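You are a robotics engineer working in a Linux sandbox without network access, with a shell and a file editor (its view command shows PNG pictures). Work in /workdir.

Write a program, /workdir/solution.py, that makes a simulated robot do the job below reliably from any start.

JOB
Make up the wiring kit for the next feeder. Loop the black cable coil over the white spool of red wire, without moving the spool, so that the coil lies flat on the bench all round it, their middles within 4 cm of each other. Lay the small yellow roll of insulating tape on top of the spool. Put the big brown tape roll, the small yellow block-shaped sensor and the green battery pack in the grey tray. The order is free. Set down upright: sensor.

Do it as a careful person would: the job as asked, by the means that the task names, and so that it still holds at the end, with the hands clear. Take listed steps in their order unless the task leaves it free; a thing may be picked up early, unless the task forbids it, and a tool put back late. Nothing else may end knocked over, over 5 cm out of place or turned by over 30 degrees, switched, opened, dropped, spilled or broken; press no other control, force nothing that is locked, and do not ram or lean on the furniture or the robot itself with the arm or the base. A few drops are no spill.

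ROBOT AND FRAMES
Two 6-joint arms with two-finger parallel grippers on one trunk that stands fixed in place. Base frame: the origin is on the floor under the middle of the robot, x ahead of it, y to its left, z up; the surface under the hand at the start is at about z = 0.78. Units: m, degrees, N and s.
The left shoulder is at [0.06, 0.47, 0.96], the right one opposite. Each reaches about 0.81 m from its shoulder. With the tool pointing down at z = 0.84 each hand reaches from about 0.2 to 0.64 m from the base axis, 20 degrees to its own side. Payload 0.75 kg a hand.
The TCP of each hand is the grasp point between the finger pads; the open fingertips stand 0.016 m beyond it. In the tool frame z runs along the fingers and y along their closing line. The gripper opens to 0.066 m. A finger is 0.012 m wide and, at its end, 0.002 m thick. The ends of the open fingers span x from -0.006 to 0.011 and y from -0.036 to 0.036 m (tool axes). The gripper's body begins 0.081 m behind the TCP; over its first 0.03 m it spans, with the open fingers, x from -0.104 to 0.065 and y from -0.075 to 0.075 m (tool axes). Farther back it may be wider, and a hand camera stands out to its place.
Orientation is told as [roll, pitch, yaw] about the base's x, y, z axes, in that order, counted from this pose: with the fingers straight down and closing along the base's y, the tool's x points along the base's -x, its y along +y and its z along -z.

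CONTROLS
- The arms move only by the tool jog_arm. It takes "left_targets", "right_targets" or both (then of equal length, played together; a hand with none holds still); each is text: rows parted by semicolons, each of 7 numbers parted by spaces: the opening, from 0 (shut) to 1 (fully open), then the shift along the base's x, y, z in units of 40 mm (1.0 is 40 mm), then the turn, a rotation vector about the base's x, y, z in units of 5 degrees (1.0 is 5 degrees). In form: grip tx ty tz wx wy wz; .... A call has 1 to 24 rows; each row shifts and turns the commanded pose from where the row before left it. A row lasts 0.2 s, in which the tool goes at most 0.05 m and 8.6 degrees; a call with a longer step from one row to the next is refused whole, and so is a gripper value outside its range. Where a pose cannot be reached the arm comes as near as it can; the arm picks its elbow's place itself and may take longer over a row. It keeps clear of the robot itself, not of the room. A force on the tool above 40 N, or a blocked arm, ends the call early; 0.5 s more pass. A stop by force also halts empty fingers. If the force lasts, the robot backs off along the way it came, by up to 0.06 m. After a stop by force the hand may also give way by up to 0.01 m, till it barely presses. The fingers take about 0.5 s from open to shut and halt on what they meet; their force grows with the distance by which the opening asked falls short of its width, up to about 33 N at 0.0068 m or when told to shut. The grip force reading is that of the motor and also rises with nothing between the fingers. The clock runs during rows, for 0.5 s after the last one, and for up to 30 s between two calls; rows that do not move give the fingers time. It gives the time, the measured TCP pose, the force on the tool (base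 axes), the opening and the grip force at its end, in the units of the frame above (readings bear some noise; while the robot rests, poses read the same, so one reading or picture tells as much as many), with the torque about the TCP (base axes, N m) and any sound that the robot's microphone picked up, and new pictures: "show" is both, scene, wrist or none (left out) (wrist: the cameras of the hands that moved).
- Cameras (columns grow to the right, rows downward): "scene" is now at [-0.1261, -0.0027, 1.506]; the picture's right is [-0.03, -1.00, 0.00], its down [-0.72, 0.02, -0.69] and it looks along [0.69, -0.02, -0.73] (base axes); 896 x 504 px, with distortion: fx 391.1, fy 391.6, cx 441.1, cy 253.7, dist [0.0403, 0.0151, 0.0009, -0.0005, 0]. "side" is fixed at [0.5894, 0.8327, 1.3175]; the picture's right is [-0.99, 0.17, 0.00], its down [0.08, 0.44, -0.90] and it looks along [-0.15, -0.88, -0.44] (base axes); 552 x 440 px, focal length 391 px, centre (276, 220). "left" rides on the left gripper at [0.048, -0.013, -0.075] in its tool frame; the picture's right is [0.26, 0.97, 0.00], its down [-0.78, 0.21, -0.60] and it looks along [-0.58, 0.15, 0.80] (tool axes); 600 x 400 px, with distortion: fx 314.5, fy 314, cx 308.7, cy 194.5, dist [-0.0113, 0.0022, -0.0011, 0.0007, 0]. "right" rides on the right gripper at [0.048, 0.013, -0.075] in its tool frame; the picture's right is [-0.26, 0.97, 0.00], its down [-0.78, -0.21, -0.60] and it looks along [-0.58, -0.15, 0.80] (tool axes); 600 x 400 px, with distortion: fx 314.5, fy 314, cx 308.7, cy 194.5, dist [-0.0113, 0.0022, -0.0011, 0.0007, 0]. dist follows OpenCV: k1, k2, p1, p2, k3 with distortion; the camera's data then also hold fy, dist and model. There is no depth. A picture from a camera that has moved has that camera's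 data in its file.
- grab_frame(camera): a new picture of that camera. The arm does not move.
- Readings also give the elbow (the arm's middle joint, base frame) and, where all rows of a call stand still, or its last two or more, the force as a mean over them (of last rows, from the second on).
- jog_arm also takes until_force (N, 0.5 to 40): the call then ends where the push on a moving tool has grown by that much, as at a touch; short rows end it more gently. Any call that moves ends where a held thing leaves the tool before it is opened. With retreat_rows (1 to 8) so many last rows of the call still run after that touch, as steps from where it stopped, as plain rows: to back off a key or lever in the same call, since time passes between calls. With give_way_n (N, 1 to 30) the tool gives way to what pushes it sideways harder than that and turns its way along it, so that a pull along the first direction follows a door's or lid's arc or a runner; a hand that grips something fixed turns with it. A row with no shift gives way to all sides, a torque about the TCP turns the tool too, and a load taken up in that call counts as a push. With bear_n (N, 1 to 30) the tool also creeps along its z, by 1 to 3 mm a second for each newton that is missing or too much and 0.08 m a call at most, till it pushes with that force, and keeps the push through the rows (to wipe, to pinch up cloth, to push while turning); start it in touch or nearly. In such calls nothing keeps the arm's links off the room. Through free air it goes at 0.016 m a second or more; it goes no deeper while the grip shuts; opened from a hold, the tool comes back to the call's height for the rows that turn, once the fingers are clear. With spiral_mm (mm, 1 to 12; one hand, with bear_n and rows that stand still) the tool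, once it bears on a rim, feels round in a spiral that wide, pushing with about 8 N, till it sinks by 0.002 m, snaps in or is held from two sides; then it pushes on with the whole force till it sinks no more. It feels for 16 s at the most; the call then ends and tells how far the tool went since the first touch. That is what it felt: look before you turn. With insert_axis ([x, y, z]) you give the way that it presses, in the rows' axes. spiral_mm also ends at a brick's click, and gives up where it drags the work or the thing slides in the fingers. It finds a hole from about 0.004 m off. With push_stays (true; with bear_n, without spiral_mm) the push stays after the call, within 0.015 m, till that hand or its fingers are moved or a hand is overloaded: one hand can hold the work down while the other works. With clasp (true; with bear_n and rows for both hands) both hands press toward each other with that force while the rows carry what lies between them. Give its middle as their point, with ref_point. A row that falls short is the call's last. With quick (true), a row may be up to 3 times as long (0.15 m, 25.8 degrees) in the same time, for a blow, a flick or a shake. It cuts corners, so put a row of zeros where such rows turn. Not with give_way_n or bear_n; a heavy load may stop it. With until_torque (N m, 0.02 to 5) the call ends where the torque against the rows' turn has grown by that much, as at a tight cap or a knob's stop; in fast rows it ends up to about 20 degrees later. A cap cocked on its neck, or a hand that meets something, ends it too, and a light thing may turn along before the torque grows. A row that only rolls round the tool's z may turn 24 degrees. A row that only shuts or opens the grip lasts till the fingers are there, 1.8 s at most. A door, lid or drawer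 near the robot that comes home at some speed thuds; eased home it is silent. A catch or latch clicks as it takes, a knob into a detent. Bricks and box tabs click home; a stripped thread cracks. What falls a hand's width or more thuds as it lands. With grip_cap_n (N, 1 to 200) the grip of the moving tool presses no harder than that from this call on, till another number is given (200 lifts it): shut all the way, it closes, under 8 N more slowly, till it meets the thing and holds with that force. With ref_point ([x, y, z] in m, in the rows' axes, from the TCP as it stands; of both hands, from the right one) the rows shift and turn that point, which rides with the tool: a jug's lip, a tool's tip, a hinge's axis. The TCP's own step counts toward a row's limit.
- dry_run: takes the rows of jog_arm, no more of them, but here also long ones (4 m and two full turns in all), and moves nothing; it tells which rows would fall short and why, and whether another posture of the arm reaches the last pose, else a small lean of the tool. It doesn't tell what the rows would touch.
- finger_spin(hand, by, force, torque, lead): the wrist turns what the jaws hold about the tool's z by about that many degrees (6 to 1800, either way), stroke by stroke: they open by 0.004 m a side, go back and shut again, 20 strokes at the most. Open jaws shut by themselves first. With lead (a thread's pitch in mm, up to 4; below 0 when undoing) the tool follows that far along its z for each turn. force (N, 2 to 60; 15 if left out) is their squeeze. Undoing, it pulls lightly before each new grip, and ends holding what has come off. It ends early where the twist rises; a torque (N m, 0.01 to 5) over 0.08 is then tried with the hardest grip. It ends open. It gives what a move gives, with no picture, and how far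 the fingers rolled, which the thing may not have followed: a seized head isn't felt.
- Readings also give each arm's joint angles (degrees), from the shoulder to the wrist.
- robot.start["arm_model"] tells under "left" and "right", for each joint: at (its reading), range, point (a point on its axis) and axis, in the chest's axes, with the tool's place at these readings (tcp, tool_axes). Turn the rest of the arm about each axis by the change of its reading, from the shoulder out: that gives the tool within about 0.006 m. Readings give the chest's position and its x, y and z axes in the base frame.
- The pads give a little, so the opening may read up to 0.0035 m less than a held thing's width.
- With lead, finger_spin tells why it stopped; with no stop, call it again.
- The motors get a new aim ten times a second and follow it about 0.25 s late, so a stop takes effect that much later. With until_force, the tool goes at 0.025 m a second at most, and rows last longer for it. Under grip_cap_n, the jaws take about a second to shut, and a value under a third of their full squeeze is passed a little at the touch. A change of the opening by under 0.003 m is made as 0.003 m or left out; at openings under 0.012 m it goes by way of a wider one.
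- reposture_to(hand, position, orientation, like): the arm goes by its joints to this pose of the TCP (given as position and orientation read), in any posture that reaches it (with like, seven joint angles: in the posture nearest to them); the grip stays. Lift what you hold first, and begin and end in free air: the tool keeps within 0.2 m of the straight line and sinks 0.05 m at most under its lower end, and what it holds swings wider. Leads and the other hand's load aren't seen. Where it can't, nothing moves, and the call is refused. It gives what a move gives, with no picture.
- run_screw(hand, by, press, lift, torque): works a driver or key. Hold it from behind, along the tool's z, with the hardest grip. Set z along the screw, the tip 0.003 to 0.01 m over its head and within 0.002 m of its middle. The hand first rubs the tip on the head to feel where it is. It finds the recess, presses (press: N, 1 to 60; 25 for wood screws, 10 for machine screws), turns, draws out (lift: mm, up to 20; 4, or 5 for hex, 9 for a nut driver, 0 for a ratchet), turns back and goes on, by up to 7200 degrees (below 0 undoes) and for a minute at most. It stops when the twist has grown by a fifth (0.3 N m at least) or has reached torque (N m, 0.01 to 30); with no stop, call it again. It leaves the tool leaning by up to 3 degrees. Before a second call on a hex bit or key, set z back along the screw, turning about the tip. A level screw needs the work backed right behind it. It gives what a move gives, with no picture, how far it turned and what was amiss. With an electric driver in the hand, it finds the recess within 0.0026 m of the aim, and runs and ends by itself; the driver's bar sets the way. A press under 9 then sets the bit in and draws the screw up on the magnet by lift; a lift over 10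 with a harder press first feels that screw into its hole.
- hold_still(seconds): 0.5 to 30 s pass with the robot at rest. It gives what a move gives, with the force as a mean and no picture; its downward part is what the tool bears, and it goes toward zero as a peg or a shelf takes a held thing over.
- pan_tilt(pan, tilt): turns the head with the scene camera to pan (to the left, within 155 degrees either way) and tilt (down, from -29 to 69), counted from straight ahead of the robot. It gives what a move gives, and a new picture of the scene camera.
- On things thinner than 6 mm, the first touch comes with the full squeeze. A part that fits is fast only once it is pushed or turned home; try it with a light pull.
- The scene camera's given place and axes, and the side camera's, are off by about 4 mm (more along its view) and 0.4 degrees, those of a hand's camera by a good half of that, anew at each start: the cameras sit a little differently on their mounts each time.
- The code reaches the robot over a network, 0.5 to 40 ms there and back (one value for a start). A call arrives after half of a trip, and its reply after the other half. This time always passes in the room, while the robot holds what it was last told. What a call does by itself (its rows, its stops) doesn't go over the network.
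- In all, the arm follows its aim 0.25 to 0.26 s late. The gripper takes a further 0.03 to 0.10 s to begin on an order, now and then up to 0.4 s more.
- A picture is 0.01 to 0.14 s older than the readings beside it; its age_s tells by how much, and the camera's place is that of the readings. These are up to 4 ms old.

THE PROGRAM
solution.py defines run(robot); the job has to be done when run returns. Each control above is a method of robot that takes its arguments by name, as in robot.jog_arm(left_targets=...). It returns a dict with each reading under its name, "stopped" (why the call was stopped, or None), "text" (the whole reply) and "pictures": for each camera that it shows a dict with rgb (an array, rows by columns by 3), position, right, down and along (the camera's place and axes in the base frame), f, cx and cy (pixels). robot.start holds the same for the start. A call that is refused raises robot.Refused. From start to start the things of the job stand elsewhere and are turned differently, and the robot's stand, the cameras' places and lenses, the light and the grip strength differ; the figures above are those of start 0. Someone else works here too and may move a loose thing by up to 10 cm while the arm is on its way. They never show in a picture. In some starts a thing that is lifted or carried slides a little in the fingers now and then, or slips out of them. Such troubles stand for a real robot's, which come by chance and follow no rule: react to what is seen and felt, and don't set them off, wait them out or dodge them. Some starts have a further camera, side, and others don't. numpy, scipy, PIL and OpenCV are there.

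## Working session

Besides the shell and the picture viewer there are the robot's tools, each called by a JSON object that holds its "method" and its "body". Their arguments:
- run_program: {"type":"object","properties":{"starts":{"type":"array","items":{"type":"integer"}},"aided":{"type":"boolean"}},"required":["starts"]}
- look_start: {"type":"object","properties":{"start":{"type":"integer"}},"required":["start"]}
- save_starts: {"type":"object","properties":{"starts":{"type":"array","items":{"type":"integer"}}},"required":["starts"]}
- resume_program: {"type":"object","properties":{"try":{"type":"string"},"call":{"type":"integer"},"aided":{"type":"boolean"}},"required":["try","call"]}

Start 0 reads:
time: 0.0
left_position: [0.3231, 0.1458, 1.058]
left_orientation: [0.6, 0.4, -0.1]
left_contact_force: [-0.6, -0.1, 0.0]
left_torque: [0.03, -0.03, 0.03]
left_gripper_width: 0.0659
left_grasp_force: 0.1
left_joint angles: [51.0, 12.0, 0.0, 74.8, 0.0, 94.0, 50.8]
left_elbow: [0.1361, 0.376, 1.2411]
right_position: [0.3228, -0.1447, 1.0181]
right_orientation: [-0.5, 0.4, 0.1]
right_contact_force: [0.4, 0.3, 0.9]
right_torque: [-0.02, 0.02, 0.02]
right_gripper_width: 0.0659
right_grasp_force: 0.0
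right_joint angles: [51.0, 12.1, 0.0, 82.2, 0.1, 86.3, 50.9]
right_elbow: [0.1361, -0.376, 1.2409]
chest position: [-0.0, -0.0, 0.9599]
chest axes: [[1.0, -0.0004, 0.0], [0.0004, 1.0, 0.0], [0.0, 0.0, 1.0]]
head pan, tilt: [-1.9, 46.5]
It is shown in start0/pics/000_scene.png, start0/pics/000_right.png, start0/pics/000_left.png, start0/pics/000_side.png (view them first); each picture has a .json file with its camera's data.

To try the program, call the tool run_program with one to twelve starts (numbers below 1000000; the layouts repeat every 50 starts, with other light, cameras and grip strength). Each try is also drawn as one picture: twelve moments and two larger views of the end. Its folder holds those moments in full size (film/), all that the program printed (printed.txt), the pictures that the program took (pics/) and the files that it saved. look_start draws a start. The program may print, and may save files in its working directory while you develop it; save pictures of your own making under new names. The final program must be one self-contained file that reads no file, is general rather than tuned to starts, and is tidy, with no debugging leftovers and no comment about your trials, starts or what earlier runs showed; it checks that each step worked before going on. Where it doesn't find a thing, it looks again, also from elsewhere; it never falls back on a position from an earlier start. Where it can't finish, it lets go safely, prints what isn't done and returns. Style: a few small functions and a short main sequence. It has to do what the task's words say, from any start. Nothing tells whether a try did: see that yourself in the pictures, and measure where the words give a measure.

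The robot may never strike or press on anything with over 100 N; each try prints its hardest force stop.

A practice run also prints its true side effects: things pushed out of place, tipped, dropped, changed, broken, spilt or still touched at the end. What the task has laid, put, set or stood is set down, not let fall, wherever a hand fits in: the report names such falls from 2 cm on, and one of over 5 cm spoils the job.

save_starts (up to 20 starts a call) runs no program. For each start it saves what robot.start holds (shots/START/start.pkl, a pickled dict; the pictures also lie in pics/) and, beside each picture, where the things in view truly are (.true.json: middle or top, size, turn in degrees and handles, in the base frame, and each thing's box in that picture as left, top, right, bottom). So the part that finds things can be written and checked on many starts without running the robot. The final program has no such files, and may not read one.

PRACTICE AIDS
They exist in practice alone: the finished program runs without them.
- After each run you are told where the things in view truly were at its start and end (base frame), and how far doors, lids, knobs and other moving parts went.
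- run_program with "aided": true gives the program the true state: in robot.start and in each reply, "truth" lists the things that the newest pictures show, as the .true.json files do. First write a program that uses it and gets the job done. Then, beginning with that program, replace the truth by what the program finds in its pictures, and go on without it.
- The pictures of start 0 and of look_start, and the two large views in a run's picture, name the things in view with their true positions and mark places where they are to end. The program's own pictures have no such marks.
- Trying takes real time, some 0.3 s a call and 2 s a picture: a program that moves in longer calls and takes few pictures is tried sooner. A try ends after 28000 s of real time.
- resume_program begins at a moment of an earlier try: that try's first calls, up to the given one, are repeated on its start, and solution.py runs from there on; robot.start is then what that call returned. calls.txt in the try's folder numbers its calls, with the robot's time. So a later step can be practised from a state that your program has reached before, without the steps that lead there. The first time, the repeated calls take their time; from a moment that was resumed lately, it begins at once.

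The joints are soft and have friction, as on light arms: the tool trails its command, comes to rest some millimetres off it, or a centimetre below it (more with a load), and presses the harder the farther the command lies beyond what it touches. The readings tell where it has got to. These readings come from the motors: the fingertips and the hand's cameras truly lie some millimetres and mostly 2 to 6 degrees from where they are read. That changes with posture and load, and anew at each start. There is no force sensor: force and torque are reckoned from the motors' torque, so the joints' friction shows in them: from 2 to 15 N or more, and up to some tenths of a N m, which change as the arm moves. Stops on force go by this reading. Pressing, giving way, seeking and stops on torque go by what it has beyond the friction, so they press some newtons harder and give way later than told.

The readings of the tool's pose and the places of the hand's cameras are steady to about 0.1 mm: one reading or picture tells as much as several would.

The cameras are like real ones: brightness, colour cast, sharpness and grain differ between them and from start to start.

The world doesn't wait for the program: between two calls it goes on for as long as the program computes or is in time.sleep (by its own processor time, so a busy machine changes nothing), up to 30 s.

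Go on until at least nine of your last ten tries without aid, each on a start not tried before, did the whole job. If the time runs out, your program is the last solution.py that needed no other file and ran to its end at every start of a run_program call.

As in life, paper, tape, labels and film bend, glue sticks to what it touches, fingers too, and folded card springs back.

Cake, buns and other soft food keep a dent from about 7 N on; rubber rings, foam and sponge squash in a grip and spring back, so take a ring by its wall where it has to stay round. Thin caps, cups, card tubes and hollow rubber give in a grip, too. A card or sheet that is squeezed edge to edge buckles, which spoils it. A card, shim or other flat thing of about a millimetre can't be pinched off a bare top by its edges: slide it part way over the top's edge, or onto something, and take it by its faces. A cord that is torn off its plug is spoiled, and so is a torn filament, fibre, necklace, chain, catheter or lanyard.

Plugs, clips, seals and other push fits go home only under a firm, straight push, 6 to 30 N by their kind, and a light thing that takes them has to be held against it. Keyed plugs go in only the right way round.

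```bash
cd /workdir; ls -laR . | head -50; for f in start0/pics/*.json; do echo $f; cat $f; echo; done; nproc; free -g; python3 -c "import cv2, numpy, scipy, sys; print(cv2.__version__, numpy.__version__, scipy.__version__, sys.version)"
```

```text
.:
total 16
drwxr-xr-x  4 agent agent 4096 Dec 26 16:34 .
drwxr-xr-x 22 root  root  4096 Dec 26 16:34 ..
drwxr-xr-x  2 agent agent 4096 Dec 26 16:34 pics
drwxr-xr-x  3 agent agent 4096 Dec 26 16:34 start0

./pics:
total 8
drwxr-xr-x 2 agent agent 4096 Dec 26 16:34 .
drwxr-xr-x 4 agent agent 4096 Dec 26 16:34 ..

./start0:
total 12
drwxr-xr-x 3 agent agent 4096 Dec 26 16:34 .
drwxr-xr-x 4 agent agent 4096 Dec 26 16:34 ..
drwxr-xr-x 2 agent agent 4096 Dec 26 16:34 pics

./start0/pics:
total 1620
drwxr-xr-x 2 agent agent   4096 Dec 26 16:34 .
drwxr-xr-x 3 agent agent   4096 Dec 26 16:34 ..
-rw-r--r-- 1 agent agent    277 Jan  1  1970 000_left.json
-rw-r--r-- 1 agent agent 287598 Jan  1  1970 000_left.png
-rw-r--r-- 1 agent agent    278 Jan  1  1970 000_right.json
-rw-r--r-- 1 agent agent 327584 Jan  1  1970 000_right.png
-rw-r--r-- 1 agent agent    277 Jan  1  1970 000_scene.json
-rw-r--r-- 1 agent agent 615961 Jan  1  1970 000_scene.png
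-rw-r--r-- 1 agent agent    197 Jan  1  1970 000_side.json
-rw-r--r-- 1 agent agent 396881 Jan  1  1970 000_side.png
start0/pics/000_left.json
{"position": [0.2757, 0.1321, 1.1348], "right": [-0.2535, 0.9672, 0.0135], "down": [0.7806, 0.1963, 0.5934], "along": [0.5714, 0.1609, -0.8048], "f": 314.5, "cx": 308.7, "cy": 194.5, "fy": 314.0, "dist": [-0.0113, 0.0022, -0.0011, 0.0007, 0], "model": "radial", "age_s": 0.106}
start0/pics/000_right.json
{"position": [0.2753, -0.1309, 1.0934], "right": [0.2552, 0.9669, -0.0083], "down": [0.7805, -0.201, 0.592], "along": [0.5707, -0.1576, -0.8059], "f": 314.5, "cx": 308.7, "cy": 194.5, "fy": 314.0, "dist": [-0.0113, 0.0022, -0.0011, 0.0007, 0], "model": "radial", "age_s": 0.108}
start0/pics/000_scene.json
{"position": [-0.1261, -0.0027, 1.506], "right": [-0.0344, -0.9994, 0.0], "down": [-0.725, 0.0249, -0.6883], "along": [0.6879, -0.0237, -0.7254], "f": 391.1, "cx": 441.1, "cy": 253.7, "fy": 391.6, "dist": [0.0403, 0.0151, 0.0009, -0.0005, 0], "model": "radial", "age_s": 0.111}
start0/pics/000_side.json
{"position": [0.5894, 0.8327, 1.3175], "right": [-0.9854, 0.1705, 0.0], "down": [0.0753, 0.4351, -0.8972], "along": [-0.153, -0.8841, -0.4416], "f": 391.0, "cx": 276.0, "cy": 220.0, "age_s": 0.116}
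2
               total        used        free      shared  buff/cache   available
Mem:               3           0           3           0           0           3
Swap:              0           0           0
4.12.0 2.3.5 1.16.1 3.13.15 (main, Aug  5 2026, 12:25:43) [GCC 15.3.0]
```

View /workdir/start0/pics/000_scene.png

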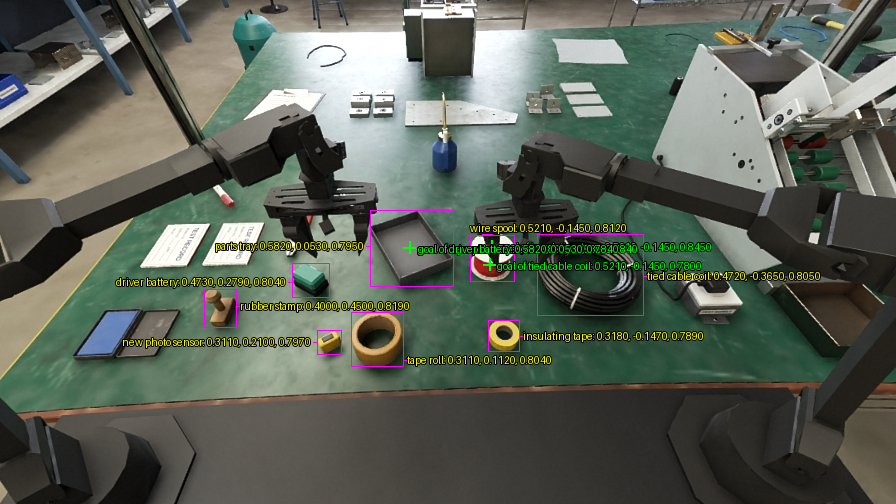

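View /workdir/start0/pics/000_right.png

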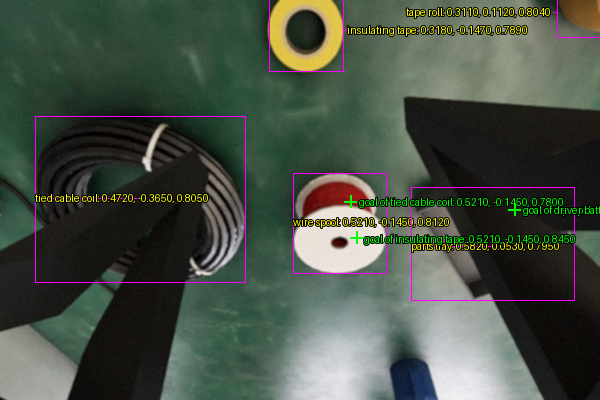

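View /workdir/start0/pics/000_left.png

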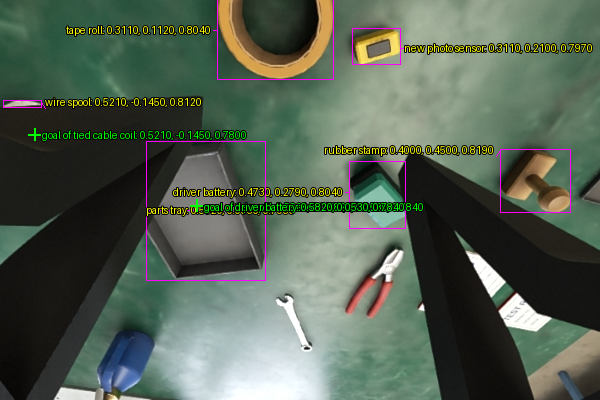

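View /workdir/start0/pics/000_side.png

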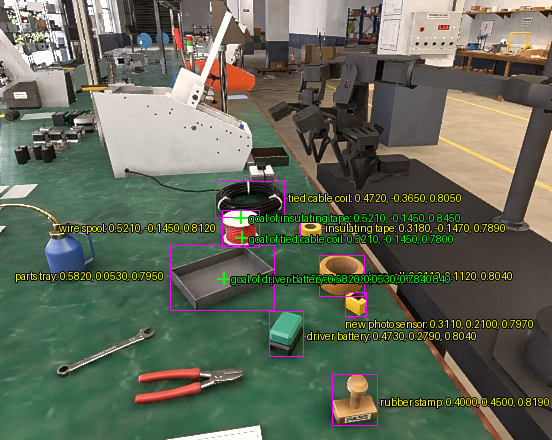

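{"method": "save_starts", "body": {"starts": [0,1,2,3,4,5,6,7,8,9,10,11,12,13,14,15,16,17,18,19]}}

```text
shots/0: start.pkl, pics/000_scene.true.json, pics/000_right.true.json, pics/000_left.true.json, pics/000_side.true.json
shots/1: start.pkl, pics/000_scene.true.json, pics/000_right.true.json, pics/000_left.true.json, pics/000_side.true.json
shots/2: start.pkl, pics/000_scene.true.json, pics/000_right.true.json, pics/000_left.true.json, pics/000_side.true.json
shots/3: start.pkl, pics/000_scene.true.json, pics/000_right.true.json, pics/000_left.true.json, pics/000_side.true.json
shots/4: start.pkl, pics/000_scene.true.json, pics/000_right.true.json, pics/000_left.true.json, pics/000_side.true.json
shots/5: start.pkl, pics/000_scene.true.json, pics/000_right.true.json, pics/000_left.true.json, pics/000_side.true.json
shots/6: start.pkl, pics/000_scene.true.json, pics/000_right.true.json, pics/000_left.true.json, pics/000_side.true.json
shots/7: start.pkl, pics/000_scene.true.json, pics/000_right.true.json, pics/000_left.true.json, pics/000_side.true.json
shots/8: start.pkl, pics/000_scene.true.json, pics/000_right.true.json, pics/000_left.true.json, pics/000_side.true.json
shots/9: start.pkl, pics/000_scene.true.json, pics/000_right.true.json, pics/000_left.true.json, pics/000_side.true.json
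shots/10: start.pkl, pics/000_scene.true.json, pics/000_right.true.json, pics/000_left.true.json, pics/000_side.true.json
shots/11: start.pkl, pics/000_scene.true.json, pics/000_right.true.json, pics/000_left.true.json, pics/000_side.true.json
shots/12: start.pkl, pics/000_scene.true.json, pics/000_right.true.json, pics/000_left.true.json, pics/000_side.true.json
shots/13: start.pkl, pics/000_scene.true.json, pics/000_right.true.json, pics/000_left.true.json, pics/000_side.true.json
shots/14: start.pkl, pics/000_scene.true.json, pics/000_right.true.json, pics/000_left.true.json, pics/000_side.true.json
shots/15: start.pkl, pics/000_scene.true.json, pics/000_right.true.json, pics/000_left.true.json, pics/000_side.true.json
shots/16: start.pkl, pics/000_scene.true.json, pics/000_right.true.json, pics/000_left.true.json, pics/000_side.true.json
shots/17: start.pkl, pics/000_scene.true.json, pics/000_right.true.json, pics/000_left.true.json, pics/000_side.true.json
shots/18: start.pkl, pics/000_scene.true.json, pics/000_right.true.json, pics/000_left.true.json, pics/000_side.true.json
shots/19: start.pkl, pics/000_scene.true.json, pics/000_right.true.json, pics/000_left.true.json, pics/000_side.true.json
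```

```bash
cd /workdir; ls -R shots/0; cat shots/0/pics/000_scene.true.json; echo; python3 -c "
import pickle
d=pickle.load(open('shots/0/start.pkl','rb'))
for k,v in d.items():
    if k=='pictures':
        for c,p in v.items(): print(c,{a:(b if a!='rgb' else b.shape) for a,b in p.items()})
    else: print(repr(k),':',v)
"
```

```text
shots/0:
pics
start.pkl

shots/0/pics:
000_left.json
000_left.png
000_left.true.json
000_right.json
000_right.png
000_right.true.json
000_scene.json
000_scene.png
000_scene.true.json
000_side.json
000_side.png
000_side.true.json
{"time_s": 0.0, "things": [{"name": "tied cable coil", "centre": [0.472, -0.365, 0.805], "size": [0.234, 0.234, 0.05], "yaw": -94.0, "tilt": 0, "foot_top_z": [0.78, 0.83], "box": [537, 234, 643, 315]}, {"name": "assembly bench near end", "top": [0.6, -0.2, 0.78], "size": [0.68, 0.6], "yaw": 180.0}, {"name": "insulating tape", "centre": [0.318, -0.147, 0.789], "size": [0.062, 0.062, 0.019], "yaw": -68.0, "tilt": 0, "foot_top_z": [0.78, 0.799], "box": [488, 320, 519, 351]}, {"name": "wire spool", "centre": [0.521, -0.145, 0.812], "size": [0.1, 0.1, 0.064], "yaw": 180.0, "tilt": 0, "foot_top_z": [0.78, 0.844], "box": [470, 235, 514, 281]}, {"name": "tape roll", "centre": [0.311, 0.112, 0.804], "size": [0.1, 0.1, 0.048], "yaw": 5.0, "tilt": 0, "foot_top_z": [0.78, 0.828], "box": [351, 312, 403, 366]}, {"name": "parts tray", "top": [0.582, 0.053, 0.784], "size": [0.188, 0.128], "yaw": 25.0}, {"name": "new photo sensor", "centre": [0.311, 0.21, 0.797], "size": [0.04, 0.02, 0.035], "yaw": -59.0, "tilt": 0, "foot_top_z": [0.78, 0.815], "box": [317, 330, 341, 354]}, {"name": "driver battery", "centre": [0.473, 0.279, 0.804], "size": [0.07, 0.045, 0.048], "yaw": 57.0, "tilt": 0, "foot_top_z": [0.78, 0.828], "box": [292, 263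, 329, 297]}, {"name": "parts tray", "centre": [0.582, 0.053, 0.795], "size": [0.2, 0.14, 0.03], "yaw": 25.0, "tilt": 0, "foot_top_z": [0.78, 0.81], "box": [370, 210, 453, 286]}, {"name": "rubber stamp", "centre": [0.4, 0.45, 0.819], "size": [0.062, 0.03, 0.078], "yaw": 180.0, "tilt": 0, "foot_top_z": [0.78, 0.858], "box": [204, 289, 236, 327]}]}
'stopped' : None
'text' : time: 0.0
left_position: [0.3231, 0.1458, 1.058]
left_orientation: [0.6, 0.4, -0.1]
left_contact_force: [-0.6, -0.1, 0.0]
left_torque: [0.03, -0.03, 0.03]
left_gripper_width: 0.0659
left_grasp_force: 0.1
left_joint angles: [51.0, 12.0, 0.0, 74.8, 0.0, 94.0, 50.8]
left_elbow: [0.1361, 0.376, 1.2411]
right_position: [0.3228, -0.1447, 1.0181]
right_orientation: [-0.5, 0.4, 0.1]
right_contact_force: [0.4, 0.3, 0.9]
right_torque: [-0.02, 0.02, 0.02]
right_gripper_width: 0.0659
right_grasp_force: 0.0
right_joint angles: [51.0, 12.1, 0.0, 82.2, 0.1, 86.3, 50.9]
right_elbow: [0.1361, -0.376, 1.2409]
chest position: [-0.0, -0.0, 0.9599]
chest axes: [[1.0, -0.0004, 0.0], [0.0004, 1.0, 0.0], [0.0, 0.0, 1.0]]
head pan, tilt: [-1.9, 46.5]
'time' : 0.0
'left_position' : [0.3231, 0.1458, 1.058]
'left_orientation' : [0.6, 0.4, -0.1]
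'left_contact_force' : [-0.6, -0.1, 0.0]
'left_torque' : [0.03, -0.03, 0.03]
'left_gripper_width' : 0.0659
'left_grasp_force' : 0.1
'left_joint angles' : [51.0, 12.0, 0.0, 74.8, 0.0, 94.0, 50.8]
'left_elbow' : [0.1361, 0.376, 1.2411]
'right_position' : [0.3228, -0.1447, 1.0181]
'right_orientation' : [-0.5, 0.4, 0.1]
'right_contact_force' : [0.4, 0.3, 0.9]
'right_torque' : [-0.02, 0.02, 0.02]
'right_gripper_width' : 0.0659
'right_grasp_force' : 0.0
'right_joint angles' : [51.0, 12.1, 0.0, 82.2, 0.1, 86.3, 50.9]
'right_elbow' : [0.1361, -0.376, 1.2409]
'chest position' : [-0.0, -0.0, 0.9599]
'chest axes' : [[1.0, -0.0004, 0.0], [0.0004, 1.0, 0.0], [0.0, 0.0, 1.0]]
'head pan, tilt' : [-1.9, 46.5]
scene {'position': array([-0.1261, -0.0027,  1.506 ]), 'right': array([-0.0344, -0.9994,  0.    ]), 'down': array([-0.725 ,  0.0249, -0.6883]), 'along': array([ 0.6879, -0.0237, -0.7254]), 'f': 391.1, 'cx': 441.1, 'cy': 253.7, 'fy': 391.6, 'dist': array([ 0.0403,  0.0151,  0.0009, -0.0005,  0.    ]), 'model': 'radial', 'age_s': 0.111, 'rgb': (504, 896, 3)}
right {'position': array([ 0.2753, -0.1309,  1.0934]), 'right': array([ 0.2552,  0.9669, -0.0083]), 'down': array([ 0.7805, -0.201 ,  0.592 ]), 'along': array([ 0.5707, -0.1576, -0.8059]), 'f': 314.5, 'cx': 308.7, 'cy': 194.5, 'fy': 314.0, 'dist': array([-0.0113,  0.0022, -0.0011,  0.0007,  0.    ]), 'model': 'radial', 'age_s': 0.108, 'rgb': (400, 600, 3)}
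left {'position': array([0.2757, 0.1321, 1.1348]), 'right': array([-0.2535,  0.9672,  0.0135]), 'down': array([0.7806, 0.1963, 0.5934]), 'along': array([ 0.5714,  0.1609, -0.8048]), 'f': 314.5, 'cx': 308.7, 'cy': 194.5, 'fy': 314.0, 'dist': array([-0.0113,  0.0022, -0.0011,  0.0007,  0.    ]), 'model': 'radial', 'age_s': 0.106, 'rgb': (400, 600, 3)}
side {'position': array([0.5894, 0.8327, 1.3175]), 'right': array([-0.9854,  0.1705,  0.    ]), 'down': array([ 0.0753,  0.4351, -0.8972]), 'along': array([-0.153 , -0.8841, -0.4416]), 'f': 391.0, 'cx': 276.0, 'cy': 220.0, 'age_s': 0.116, 'rgb': (440, 552, 3)}
'arm_model' : {'left': {'at': [50.96, 12.0, 0.0, 74.8, -0.03, 93.98, 50.82], 'range': [[-175.0, 175.0], [-104.0, 70.0], [0.0, 0.0], [2.0, 178.0], [-175.0, 175.0], [-105.0, 126.0], [-175.0, 175.0]], 'point': [[0.06, 0.47, -0.048], [0.06, 0.47, 0.0], [0.06, 0.47, 0.0], [0.136, 0.3763, 0.2811], [0.2618, 0.2212, 0.2922], [0.3247, 0.1437, 0.2978], [0.3238, 0.1448, 0.193]], 'axis': [[0.0, 0.0, -1.0], [0.7767, 0.6299, 0.0], [0.0, 0.0, 0.0], [0.7767, 0.6299, 0.0], [-0.6289, 0.7755, -0.0558], [0.7766, 0.6299, 0.0005], [0.0082, -0.0109, 0.9999]], 'slides': [False, False, False, False, False, False, False], 'tcp': [0.3231, 0.1458, 0.0981], 'tool_axes': [[-1.0, 0.0014, 0.0074], [0.0015, 0.9999, 0.0109], [-0.0074, 0.0109, -0.9999]]}, 'right': {'at': [51.03, 12.15, 0.0, 82.23, 0.08, 86.26, 50.89], 'range': [[-175.0, 175.0], [-104.0, 70.0], [0.0, 0.0], [2.0, 178.0], [-175.0, 175.0], [-105.0, 126.0], [-175.0, 175.0]], 'point': [[0.06, -0.47, -0.0481], [0.06, -0.47, 0.0], [0.06, -0.47, 0.0], [0.1363, -0.3756, 0.2807], [0.2617, -0.2206, 0.2655], [0.3244, -0.1431, 0.2578], [0.3236, -0.1439, 0.1531]], 'axis': [[0.0, 0.0, 1.0], [-0.7775, 0.6289, 0.0], [0.0, 0.0, 0.0], [-0.7775, 0.6289, 0.0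], [0.627, 0.7752, -0.0764], [-0.7774, 0.6289, 0.0014], [-0.0082, -0.0079, -0.9999]], 'slides': [False, False, False, False, False, False, False], 'tcp': [0.3229, -0.1446, 0.0581], 'tool_axes': [[-1.0, -0.0016, 0.0074], [-0.0017, 1.0, -0.0079], [-0.0074, -0.0079, -0.9999]]}}
```

{"method": "save_starts", "body": {"starts": [20,21,22,23,24,25,26,27,28,29,30,31,32,33,34,35,36,37,38,39]}}

```text
shots/20: start.pkl, pics/000_scene.true.json, pics/000_right.true.json, pics/000_left.true.json, pics/000_side.true.json
shots/21: start.pkl, pics/000_scene.true.json, pics/000_right.true.json, pics/000_left.true.json, pics/000_side.true.json
shots/22: start.pkl, pics/000_scene.true.json, pics/000_right.true.json, pics/000_left.true.json, pics/000_side.true.json
shots/23: start.pkl, pics/000_scene.true.json, pics/000_right.true.json, pics/000_left.true.json, pics/000_side.true.json
shots/24: start.pkl, pics/000_scene.true.json, pics/000_right.true.json, pics/000_left.true.json, pics/000_side.true.json
shots/25: start.pkl, pics/000_scene.true.json, pics/000_right.true.json, pics/000_left.true.json, pics/000_side.true.json
shots/26: start.pkl, pics/000_scene.true.json, pics/000_right.true.json, pics/000_left.true.json, pics/000_side.true.json
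shots/27: start.pkl, pics/000_scene.true.json, pics/000_right.true.json, pics/000_left.true.json, pics/000_side.true.json
shots/28: start.pkl, pics/000_scene.true.json, pics/000_right.true.json, pics/000_left.true.json, pics/000_side.true.json
shots/29: start.pkl, pics/000_scene.true.json, pics/000_right.true.json, pics/000_left.true.json, pics/000_side.true.json
shots/30: start.pkl, pics/000_scene.true.json, pics/000_right.true.json, pics/000_left.true.json, pics/000_side.true.json
shots/31: start.pkl, pics/000_scene.true.json, pics/000_right.true.json, pics/000_left.true.json, pics/000_side.true.json
shots/32: start.pkl, pics/000_scene.true.json, pics/000_right.true.json, pics/000_left.true.json, pics/000_side.true.json
shots/33: start.pkl, pics/000_scene.true.json, pics/000_right.true.json, pics/000_left.true.json, pics/000_side.true.json
shots/34: start.pkl, pics/000_scene.true.json, pics/000_right.true.json, pics/000_left.true.json, pics/000_side.true.json
shots/35: start.pkl, pics/000_scene.true.json, pics/000_right.true.json, pics/000_left.true.json, pics/000_side.true.json
shots/36: start.pkl, pics/000_scene.true.json, pics/000_right.true.json, pics/000_left.true.json, pics/000_side.true.json
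shots/37: start.pkl, pics/000_scene.true.json, pics/000_right.true.json, pics/000_left.true.json, pics/000_side.true.json
shots/38: start.pkl, pics/000_scene.true.json, pics/000_right.true.json, pics/000_left.true.json, pics/000_side.true.json
shots/39: start.pkl, pics/000_scene.true.json, pics/000_right.true.json, pics/000_left.true.json, pics/000_side.true.json
```

```bash
cd /workdir; cat > summ.py <<'E'
import json,pickle,glob,os
import numpy as np
ss=sorted(int(os.path.basename(p)) for p in glob.glob('shots/*'))
for s in ss:
    d=pickle.load(open(f'shots/{s}/start.pkl','rb'))
    t=json.load(open(f'shots/{s}/pics/000_scene.true.json'))['things']
    o=f'{s:3d} '
    for n in ['tied cable coil','wire spool','insulating tape','tape roll','new photo sensor','driver battery','parts tray','rubber stamp']:
        x=[a for a in t if a['name']==n and 'centre' in a]
        if x: x=x[0]; o+=f"{n.split()[-1][:4]} {x['centre'][0]:.2f},{x['centre'][1]:5.2f},{x['yaw']:4.0f}|"
        else: o+=f'{n.split()[-1][:4]} ---------------|'
    print(o, list(d['pictures']).__len__(), d['head pan, tilt'])
names={}
for s in ss:
    for a in json.load(open(f'shots/{s}/pics/000_scene.true.json'))['things']:
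        names.setdefault(a['name'],set()).add((tuple(a['size']),tuple(a.get('foot_top_z',a.get('top',[0,0,0])[2:]))))
for n,v in names.items(): print(n,v)
E
python3 summ.py
```

```text
  0 coil 0.47,-0.36, -94|spoo 0.52,-0.14, 180|tape 0.32,-0.15, -68|roll 0.31, 0.11,   5|sens 0.31, 0.21, -59|batt 0.47, 0.28,  57|tray 0.58, 0.05,  25|stam 0.40, 0.45, 180| 4 [-1.9, 46.5]
  1 coil 0.40,-0.40,  83|spoo 0.41,-0.18,-180|tape 0.29,-0.21, -74|roll 0.37, 0.10, -17|sens 0.22, 0.25,-131|batt 0.27, 0.33,-176|tray 0.52, 0.10,  90|stam 0.40, 0.40,-180| 4 [-18.0, 60.5]
  2 coil 0.49,-0.37,  83|spoo 0.47,-0.12, 180|tape 0.35,-0.18,-151|roll 0.34, 0.13, 113|sens 0.27, 0.35, 126|batt 0.51, 0.24, -43|tray 0.66, 0.15, -73|stam 0.45, 0.45, 180| 4 [3.4, 42.0]
  3 coil 0.49,-0.35, 179|spoo 0.38,-0.16, 180|tape 0.27,-0.30, -19|roll 0.32, 0.11, -86|sens 0.27, 0.28,-123|batt 0.46, 0.30, 154|tray 0.61,-0.04,  17|stam 0.40, 0.40, 180| 4 [-11.4, 55.5]
  4 coil 0.45,-0.32,-180|spoo 0.60,-0.07,-180|tape 0.43,-0.15,-147|roll 0.38, 0.20,  72|sens 0.39, 0.29,  15|batt 0.52, 0.46, -83|tray 0.60, 0.15,-107|stam ---------------| 4 [4.0, 56.5]
  5 coil 0.46,-0.41, -82|spoo 0.48,-0.13,-180|tape 0.27,-0.29,  31|roll 0.26, 0.07,  98|sens 0.28, 0.34, 171|batt 0.31, 0.20, -41|tray 0.52, 0.04, -16|stam 0.40, 0.40,-180| 4 [3.5, 58.2]
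  6 coil 0.45,-0.32,-180|spoo 0.45,-0.10,-180|tape 0.32,-0.03,  77|roll 0.39, 0.18,-134|sens 0.27, 0.32,-172|batt 0.55, 0.45,  31|tray 0.62, 0.16,  37|stam 0.45, 0.50,-180| 4 [9.0, 44.1]
  7 coil 0.55,-0.31, 176|spoo 0.56,-0.07,-180|tape 0.30,-0.17, 176|roll 0.30, 0.01, 128|sens 0.36, 0.25,  73|batt 0.45, 0.28,  92|tray 0.63, 0.12, 141|stam 0.45, 0.45,-180| 4 [-20.2, 59.9]
  8 coil 0.34,-0.36,  -9|spoo 0.54,-0.16,-180|tape 0.26,-0.05,  11|roll 0.37, 0.14, -86|sens 0.24, 0.18, -63|batt 0.35, 0.32, 162|tray 0.58, 0.14,  -1|stam 0.40, 0.45,-180| 4 [-7.3, 46.9]
  9 coil 0.35,-0.39, -88|spoo 0.38,-0.06,-180|tape 0.43,-0.19,-176|roll 0.30, 0.21, 177|sens 0.27, 0.31,-144|batt 0.41, 0.32, 154|tray 0.65, 0.13, -92|stam 0.45, 0.45,-180| 4 [-13.5, 49.4]
 10 coil 0.40,-0.42,-180|spoo 0.49,-0.21,-180|tape 0.37,-0.24,  25|roll 0.38, 0.06,  86|sens 0.28, 0.17,-128|batt 0.30, 0.30,  50|tray 0.58, 0.02,-132|stam 0.40, 0.40,-180| 4 [-5.1, 52.1]
 11 coil 0.40,-0.41, -90|spoo 0.48,-0.22,-180|tape 0.36,-0.24,  92|roll 0.30, 0.07,-101|sens 0.29, 0.22,-176|batt 0.38, 0.31, 137|tray 0.54, 0.01,-172|stam 0.40, 0.40,-180| 4 [-7.8, 59.4]
 12 coil 0.45,-0.37,   7|spoo 0.46,-0.17, 180|tape 0.27,-0.12,-103|roll 0.35, 0.12, -67|sens 0.30, 0.30,  57|batt 0.45, 0.29, 140|tray 0.61, 0.02,  -9|stam 0.40, 0.45, 180| 4 [-15.4, 58.7]
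 13 coil 0.49,-0.37,   3|spoo 0.48,-0.16, 180|tape 0.30,-0.07, 105|roll 0.42, 0.04,-103|sens 0.27, 0.18,-175|batt 0.37, 0.26, 126|tray 0.58, 0.14,  96|stam 0.40, 0.45, 180| 4 [-11.9, 49.3]
 14 coil 0.35,-0.33,  -3|spoo 0.46,-0.12, 180|tape 0.36,-0.14,   2|roll 0.42, 0.13, -19|sens 0.45, 0.24,-119|batt 0.45, 0.35,  -1|tray ---------------|stam ---------------| 4 [-6.6, 58.5]
 15 coil 0.50,-0.28,-175|spoo 0.47,-0.09, 180|tape 0.34,-0.06, 133|roll 0.38, 0.20, -47|sens 0.30, 0.42,  10|batt 0.43, 0.33, 170|tray 0.61, 0.21, -23|stam 0.45, 0.50, 180| 4 [4.5, 44.0]
 16 coil 0.44,-0.28,  -1|spoo 0.54,-0.09, 180|tape 0.25,-0.26, 123|roll 0.28, 0.12,-165|sens 0.26, 0.30,-160|batt 0.39, 0.23,  91|tray 0.59, 0.14,-176|stam 0.40, 0.45, 180| 4 [-16.4, 59.1]
 17 coil 0.49,-0.39, -89|spoo 0.47,-0.10,-180|tape 0.36,-0.06, -88|roll 0.34, 0.21, -13|sens 0.36, 0.32,  90|batt 0.45, 0.28,  90|tray 0.55, 0.10,  56|stam 0.45, 0.45,-180| 4 [0.2, 49.5]
 18 coil 0.38,-0.37,  92|spoo 0.45,-0.18, 180|tape 0.32,-0.16,  35|roll 0.32, 0.03, 141|sens 0.36, 0.24,  -2|batt 0.31, 0.42, -98|tray 0.57, 0.12, 134|stam 0.40, 0.45, 180| 4 [-8.4, 57.2]
 19 coil 0.42,-0.35,   2|spoo 0.52,-0.14, 180|tape 0.25,-0.09,-177|roll 0.28, 0.14, 116|sens 0.41, 0.28,  90|batt 0.31, 0.30, 161|tray 0.56, 0.13,-100|stam 0.40, 0.45, 180| 4 [5.3, 48.0]
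 20 coil 0.50,-0.29,  63|spoo 0.39,-0.05, 180|tape 0.26, 0.01, 116|roll 0.37, 0.27,  11|sens 0.31, 0.38, -20|batt 0.29, 0.45,  47|tray 0.59, 0.15, 164|stam 0.40, 0.50, 180| 4 [9.2, 47.5]
 21 coil 0.37,-0.37, 177|spoo 0.46,-0.12,-180|tape 0.34,-0.07,-151|roll 0.35, 0.13, 106|sens 0.32, 0.27,  31|batt 0.49, 0.38, -89|tray 0.54, 0.14, 112|stam 0.40, 0.45,-180| 4 [-4.5, 52.1]
 22 coil 0.51,-0.38,  -1|spoo 0.48,-0.14,-180|tape 0.31,-0.09,-103|roll 0.36, 0.15,   9|sens 0.21, 0.22, -20|batt 0.30, 0.42, 117|tray 0.58, 0.02,-163|stam 0.40, 0.45,-180| 4 [-0.9, 51.8]
 23 coil 0.40,-0.27,  -1|spoo 0.37,-0.08,-180|tape 0.25,-0.07, 114|roll 0.27, 0.12,  59|sens 0.28, 0.27, -44|batt 0.38, 0.40, -14|tray 0.58, 0.21, -88|stam 0.40, 0.50,-180| 4 [7.1, 44.9]
 24 coil 0.55,-0.28,-101|spoo 0.45,-0.04,-180|tape 0.34, 0.01, -86|roll 0.36, 0.18, -43|sens 0.42, 0.33,  55|batt 0.31, 0.38,-104|tray 0.56, 0.20,   0|stam 0.45, 0.50,-180| 4 [11.7, 57.6]
 25 coil 0.40,-0.27, 180|spoo 0.49, 0.04, 180|tape 0.29,-0.10,  93|roll 0.36, 0.29,  79|sens 0.21, 0.23,  52|batt 0.28, 0.41, -54|tray 0.55, 0.22,   3|stam 0.40, 0.55, 180| 4 [15.5, 58.7]
 26 coil 0.48,-0.26, -25|spoo 0.56,-0.00, 180|tape 0.25,-0.04,   4|roll 0.32, 0.19,-166|sens 0.28, 0.43,-117|batt 0.43, 0.40,   1|tray 0.58, 0.20,-149|stam 0.40, 0.50, 180| 4 [7.7, 43.7]
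 27 coil 0.40,-0.27, 180|spoo 0.45, 0.03, 180|tape 0.38,-0.10, 142|roll 0.25, 0.13,  64|sens 0.28, 0.46, -96|batt 0.51, 0.37,-130|tray 0.64, 0.19,   7|stam 0.40, 0.55, 180| 4 [9.2, 48.3]
 28 coil 0.39,-0.38,-148|spoo 0.52,-0.12, 180|tape 0.26,-0.09,  16|roll 0.43, 0.12, -19|sens 0.29, 0.16, 175|batt 0.29, 0.33, -58|tray 0.60, 0.16,  84|stam 0.40, 0.40, 180| 4 [-15.1, 45.3]
 29 coil 0.41,-0.32,-101|spoo 0.50,-0.03, 180|tape 0.33,-0.04,-155|roll 0.31, 0.19, 129|sens 0.46, 0.21,-179|batt 0.54, 0.28,  70|tray 0.66, 0.08,-100|stam ---------------| 4 [-5.6, 57.7]
 30 coil 0.51,-0.32,  -7|spoo 0.40,-0.09, 180|tape 0.28,-0.20, -55|roll 0.30, 0.17, 118|sens 0.29, 0.29, 150|batt 0.42, 0.32, 151|tray 0.56, 0.14,  44|stam 0.40, 0.45, 180| 4 [2.4, 55.6]
 31 coil 0.40,-0.38, 177|spoo 0.41,-0.18, 180|tape 0.25,-0.19,-127|roll 0.30, 0.18, 129|sens 0.24, 0.34,  57|batt 0.31, 0.32, -97|tray 0.64, 0.06,-106|stam 0.40, 0.45, 180| 4 [-3.9, 57.2]
 32 coil 0.45,-0.37, -99|spoo 0.37,-0.11,-180|tape 0.25,-0.12, 168|roll 0.29, 0.12, -34|sens 0.32, 0.30, 125|batt 0.46, 0.25,-172|tray 0.59, 0.06, 175|stam 0.40, 0.45,-180| 4 [1.4, 45.0]
 33 coil 0.45,-0.35, 161|spoo 0.51,-0.13, 180|tape 0.25,-0.22,  -3|roll 0.34, 0.10,-176|sens 0.24, 0.25,  33|batt 0.30, 0.35, -62|tray 0.56, 0.10, 158|stam 0.40, 0.40, 180| 4 [-7.0, 51.3]
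 34 coil 0.46,-0.36, 173|spoo 0.53,-0.12, 180|tape 0.26,-0.31,  18|roll 0.39, 0.11,  77|sens 0.36, 0.29, 146|batt 0.32, 0.43,-105|tray 0.62, 0.08,-164|stam ---------------| 4 [-4.1, 52.8]
 35 coil 0.38,-0.27,  -5|spoo 0.49,-0.06,-180|tape 0.32,-0.06, -98|roll 0.29, 0.12,-175|sens 0.22, 0.31,  24|batt 0.44, 0.32,  33|tray 0.49, 0.12,  22|stam 0.40, 0.45,-180| 4 [2.1, 52.2]
 36 coil 0.42,-0.26,  86|spoo 0.43,-0.03, 180|tape 0.31,-0.07,  69|roll 0.28, 0.20, 143|sens 0.34, 0.39,  85|batt 0.42, 0.38, 180|tray 0.51, 0.22,-170|stam 0.40, 0.50, 180| 4 [0.2, 58.0]
 37 coil 0.48,-0.35, -98|spoo 0.45,-0.05,-180|tape 0.29,-0.14,  59|roll 0.40, 0.18, -84|sens 0.26, 0.23,-114|batt 0.51, 0.33,-133|tray 0.65, 0.09,  -4|stam 0.40, 0.45,-180| 4 [2.8, 58.2]
 38 coil 0.50,-0.34, -88|spoo 0.43,-0.09, 180|tape 0.31,-0.17, 122|roll 0.35, 0.13,-108|sens 0.23, 0.19, 122|batt 0.44, 0.34,-130|tray 0.62, 0.03, -65|stam 0.40, 0.45, 180| 4 [-18.3, 58.2]
 39 coil 0.40,-0.36,  78|spoo 0.58,-0.12, 180|tape 0.35,-0.15, -28|roll 0.37, 0.09,  79|sens 0.31, 0.27,  10|batt 0.42, 0.37,-109|tray 0.63, 0.17,-155|stam 0.45, 0.45, 180| 4 [-0.6, 50.9]
tied cable coil {((0.234, 0.234, 0.05), (0.78, 0.83))}
assembly bench near end {((0.68, 0.6), (0.78,))}
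insulating tape {((0.062, 0.062, 0.019), (0.78, 0.799))}
wire spool {((0.1, 0.1, 0.064), (0.78, 0.844))}
tape roll {((0.1, 0.1, 0.048), (0.78, 0.828))}
parts tray {((0.188, 0.128), (0.784,)), ((0.2, 0.14, 0.03), (0.78, 0.81))}
new photo sensor {((0.04, 0.02, 0.035), (0.78, 0.815))}
driver battery {((0.07, 0.045, 0.048), (0.78, 0.828))}
rubber stamp {((0.062, 0.03, 0.078), (0.78, 0.858))}
pliers {((0.173, 0.04, 0.016), (0.778, 0.797))}
test record pad {((0.148, 0.105, 0.006), (0.78, 0.786))}
ink pad {((0.11, 0.144, 0.016), (0.78, 0.796))}
spanner {((0.174, 0.03, 0.009), (0.778, 0.789))}
```

```bash
cd /workdir; mkdir -p v; cat > mont.py <<'E'
import sys,cv2,numpy as np
def mont(files,cols,out,scale=1.0,crop=None,labels=None):
    ims=[]
    for i,f in enumerate(files):
        im=cv2.imread(f) if isinstance(f,str) else f.copy()
        if crop: im=im[crop[1]:crop[3],crop[0]:crop[2]]
        if scale!=1: im=cv2.resize(im,None,fx=scale,fy=scale,interpolation=cv2.INTER_AREA if scale<1 else cv2.INTER_CUBIC)
        im=np.ascontiguousarray(im)
        l=labels[i] if labels else (f[-28:] if isinstance(f,str) else '')
        cv2.putText(im,l,(3,14),0,0.45,(0,255,255),1)
        ims.append(im)
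    h=max(i.shape[0] for i in ims);w=max(i.shape[1] for i in ims)
    rows=(len(ims)+cols-1)//cols
    M=np.zeros((rows*h,cols*w,3),np.uint8)
    for k,i in enumerate(ims): M[k//cols*h:k//cols*h+i.shape[0],k%cols*w:k%cols*w+i.shape[1]]=i
    cv2.imwrite(out,M)
if __name__=='__main__':
    mont(sys.argv[4:],int(sys.argv[2]),sys.argv[1],float(sys.argv[3]))
E
python3 mont.py v/a.png 2 1 shots/{1,2,4,7,9,14}/pics/000_scene.png
```

```text
(no output)
```

View /workdir/v/a.png

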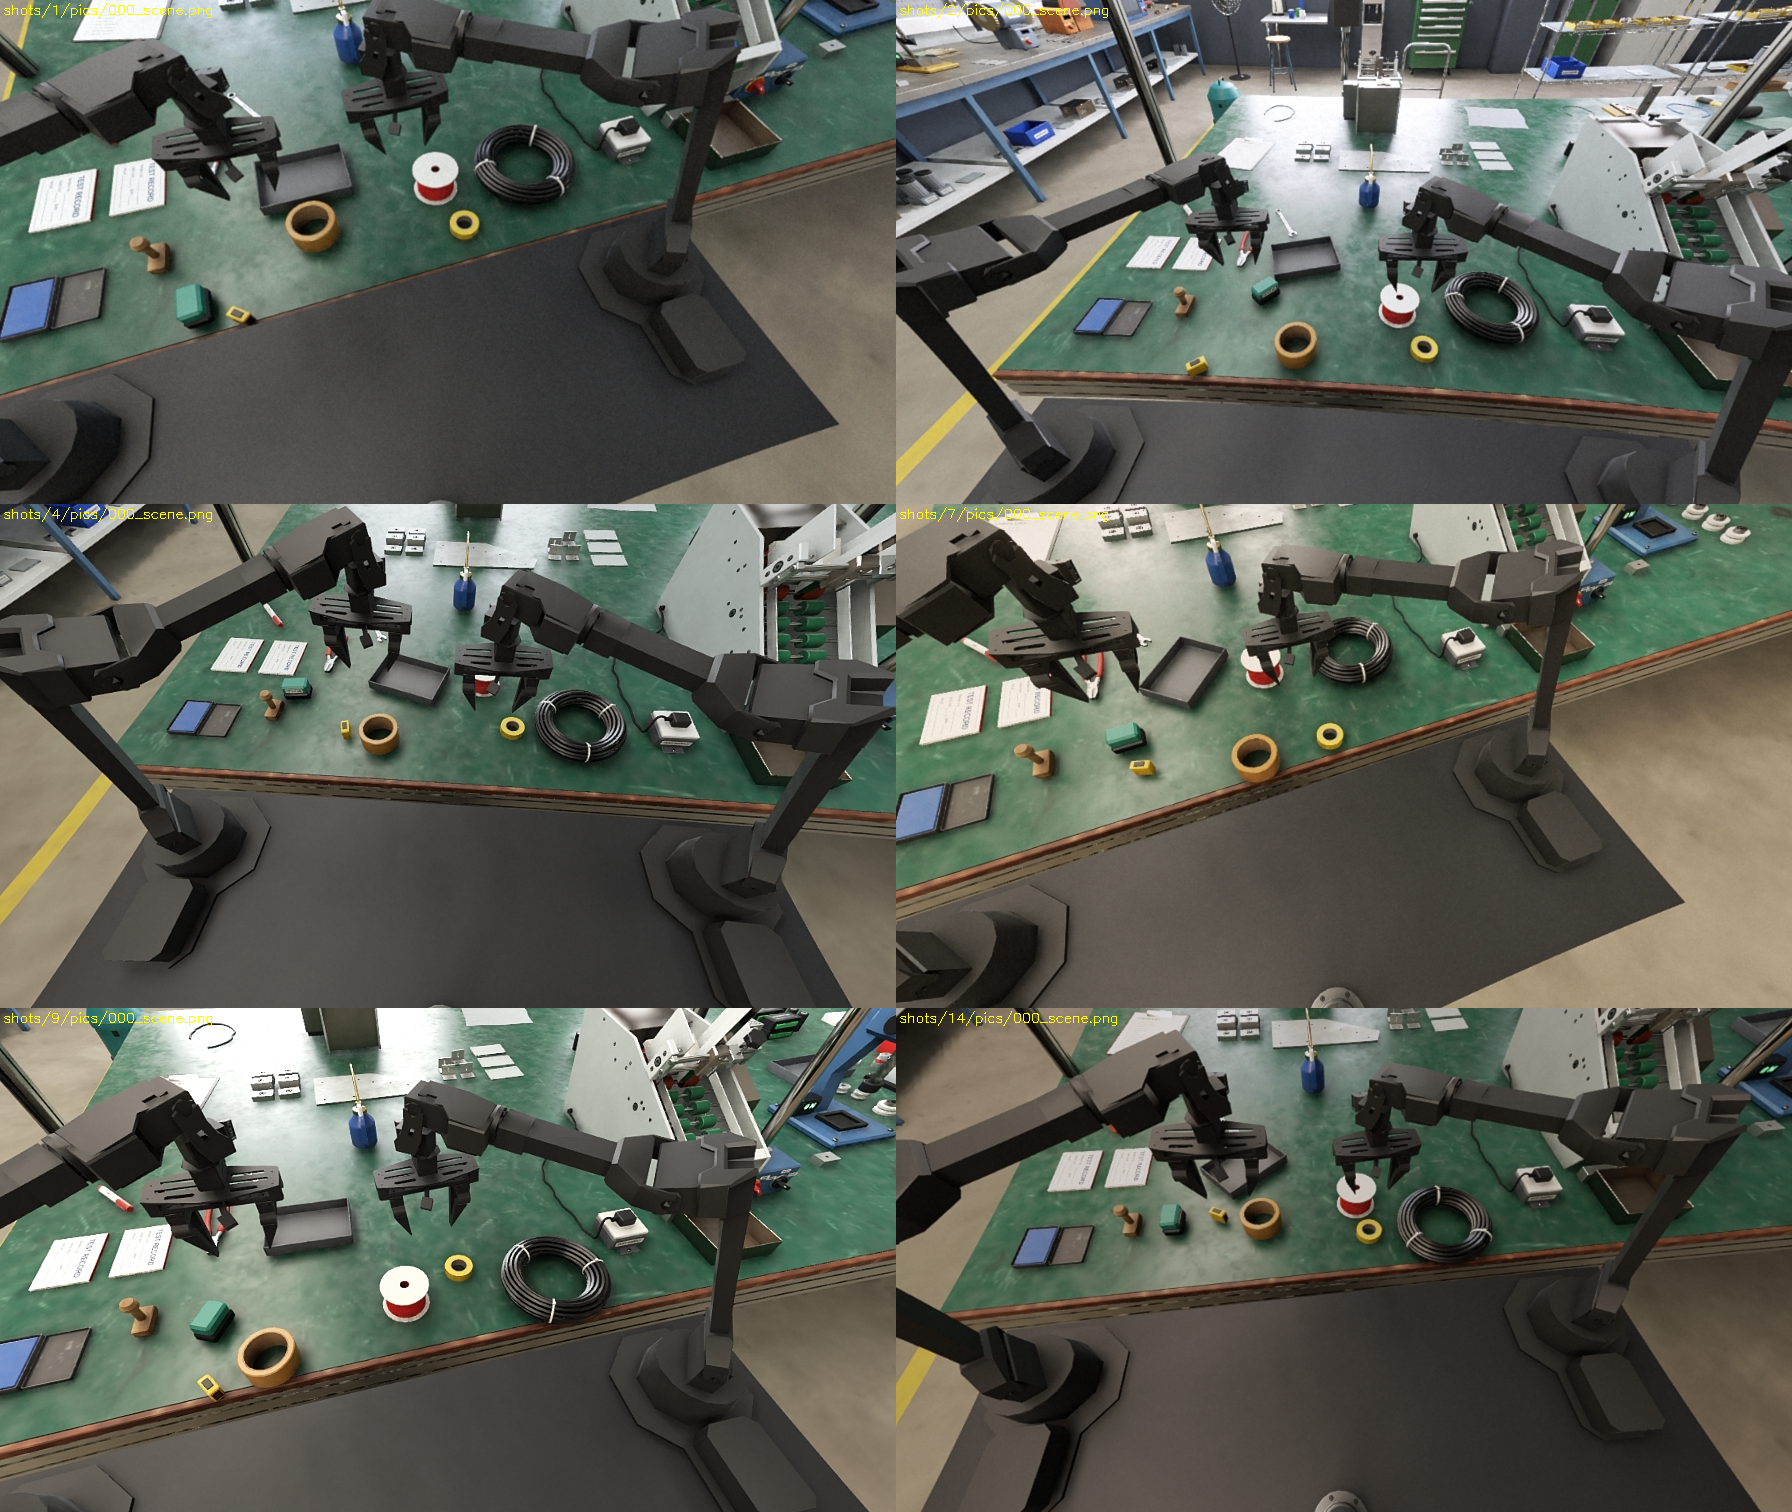

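```bash
cd /workdir; cat > crops.py <<'E'
import sys,json,cv2,numpy as np
from mont import mont
name=sys.argv[1]; cams=sys.argv[2].split(','); N=int(sys.argv[3]); S=int(sys.argv[4]) if len(sys.argv)>4 else 200
ims=[];lab=[]
for s in range(40):
  for c in cams:
    try: t=json.load(open(f'shots/{s}/pics/000_{c}.true.json'))['things']
    except: continue
    x=[a for a in t if a['name']==name and 'box' in a]
    if not x: continue
    l,tp,r,b=x[0]['box']; im=cv2.imread(f'shots/{s}/pics/000_{c}.png')
    if l<=0 or tp<=0 or r>=im.shape[1]-1 or b>=im.shape[0]-1: continue
    h=int(max(r-l,b-tp)*0.62)
    im=cv2.copyMakeBorder(im,300,300,300,300,cv2.BORDER_CONSTANT)
    cx,cy=(l+r)//2+300,(tp+b)//2+300
    ims.append(cv2.resize(im[cy-h:cy+h,cx-h:cx+h],(S,S),interpolation=cv2.INTER_CUBIC)); lab.append(f"{s}{c[:2]} {x[0]['yaw']:.0f}")
mont(ims[:N],1400//S,'v/a.png',labels=lab)
E
python3 crops.py "new photo sensor" left,side 14; cp v/a.png v/s.png; python3 crops.py "driver battery" left,side 14; cp v/a.png v/b.png;  python3 crops.py "tied cable coil" right,scene 8 350; cp v/a.png v/c.png; python3 -c "
import cv2,numpy as np
cv2.imwrite('v/a.png',np.vstack([cv2.imread(f'v/{k}.png') for k in 'sbc']))"
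```

```text
(no output)
```

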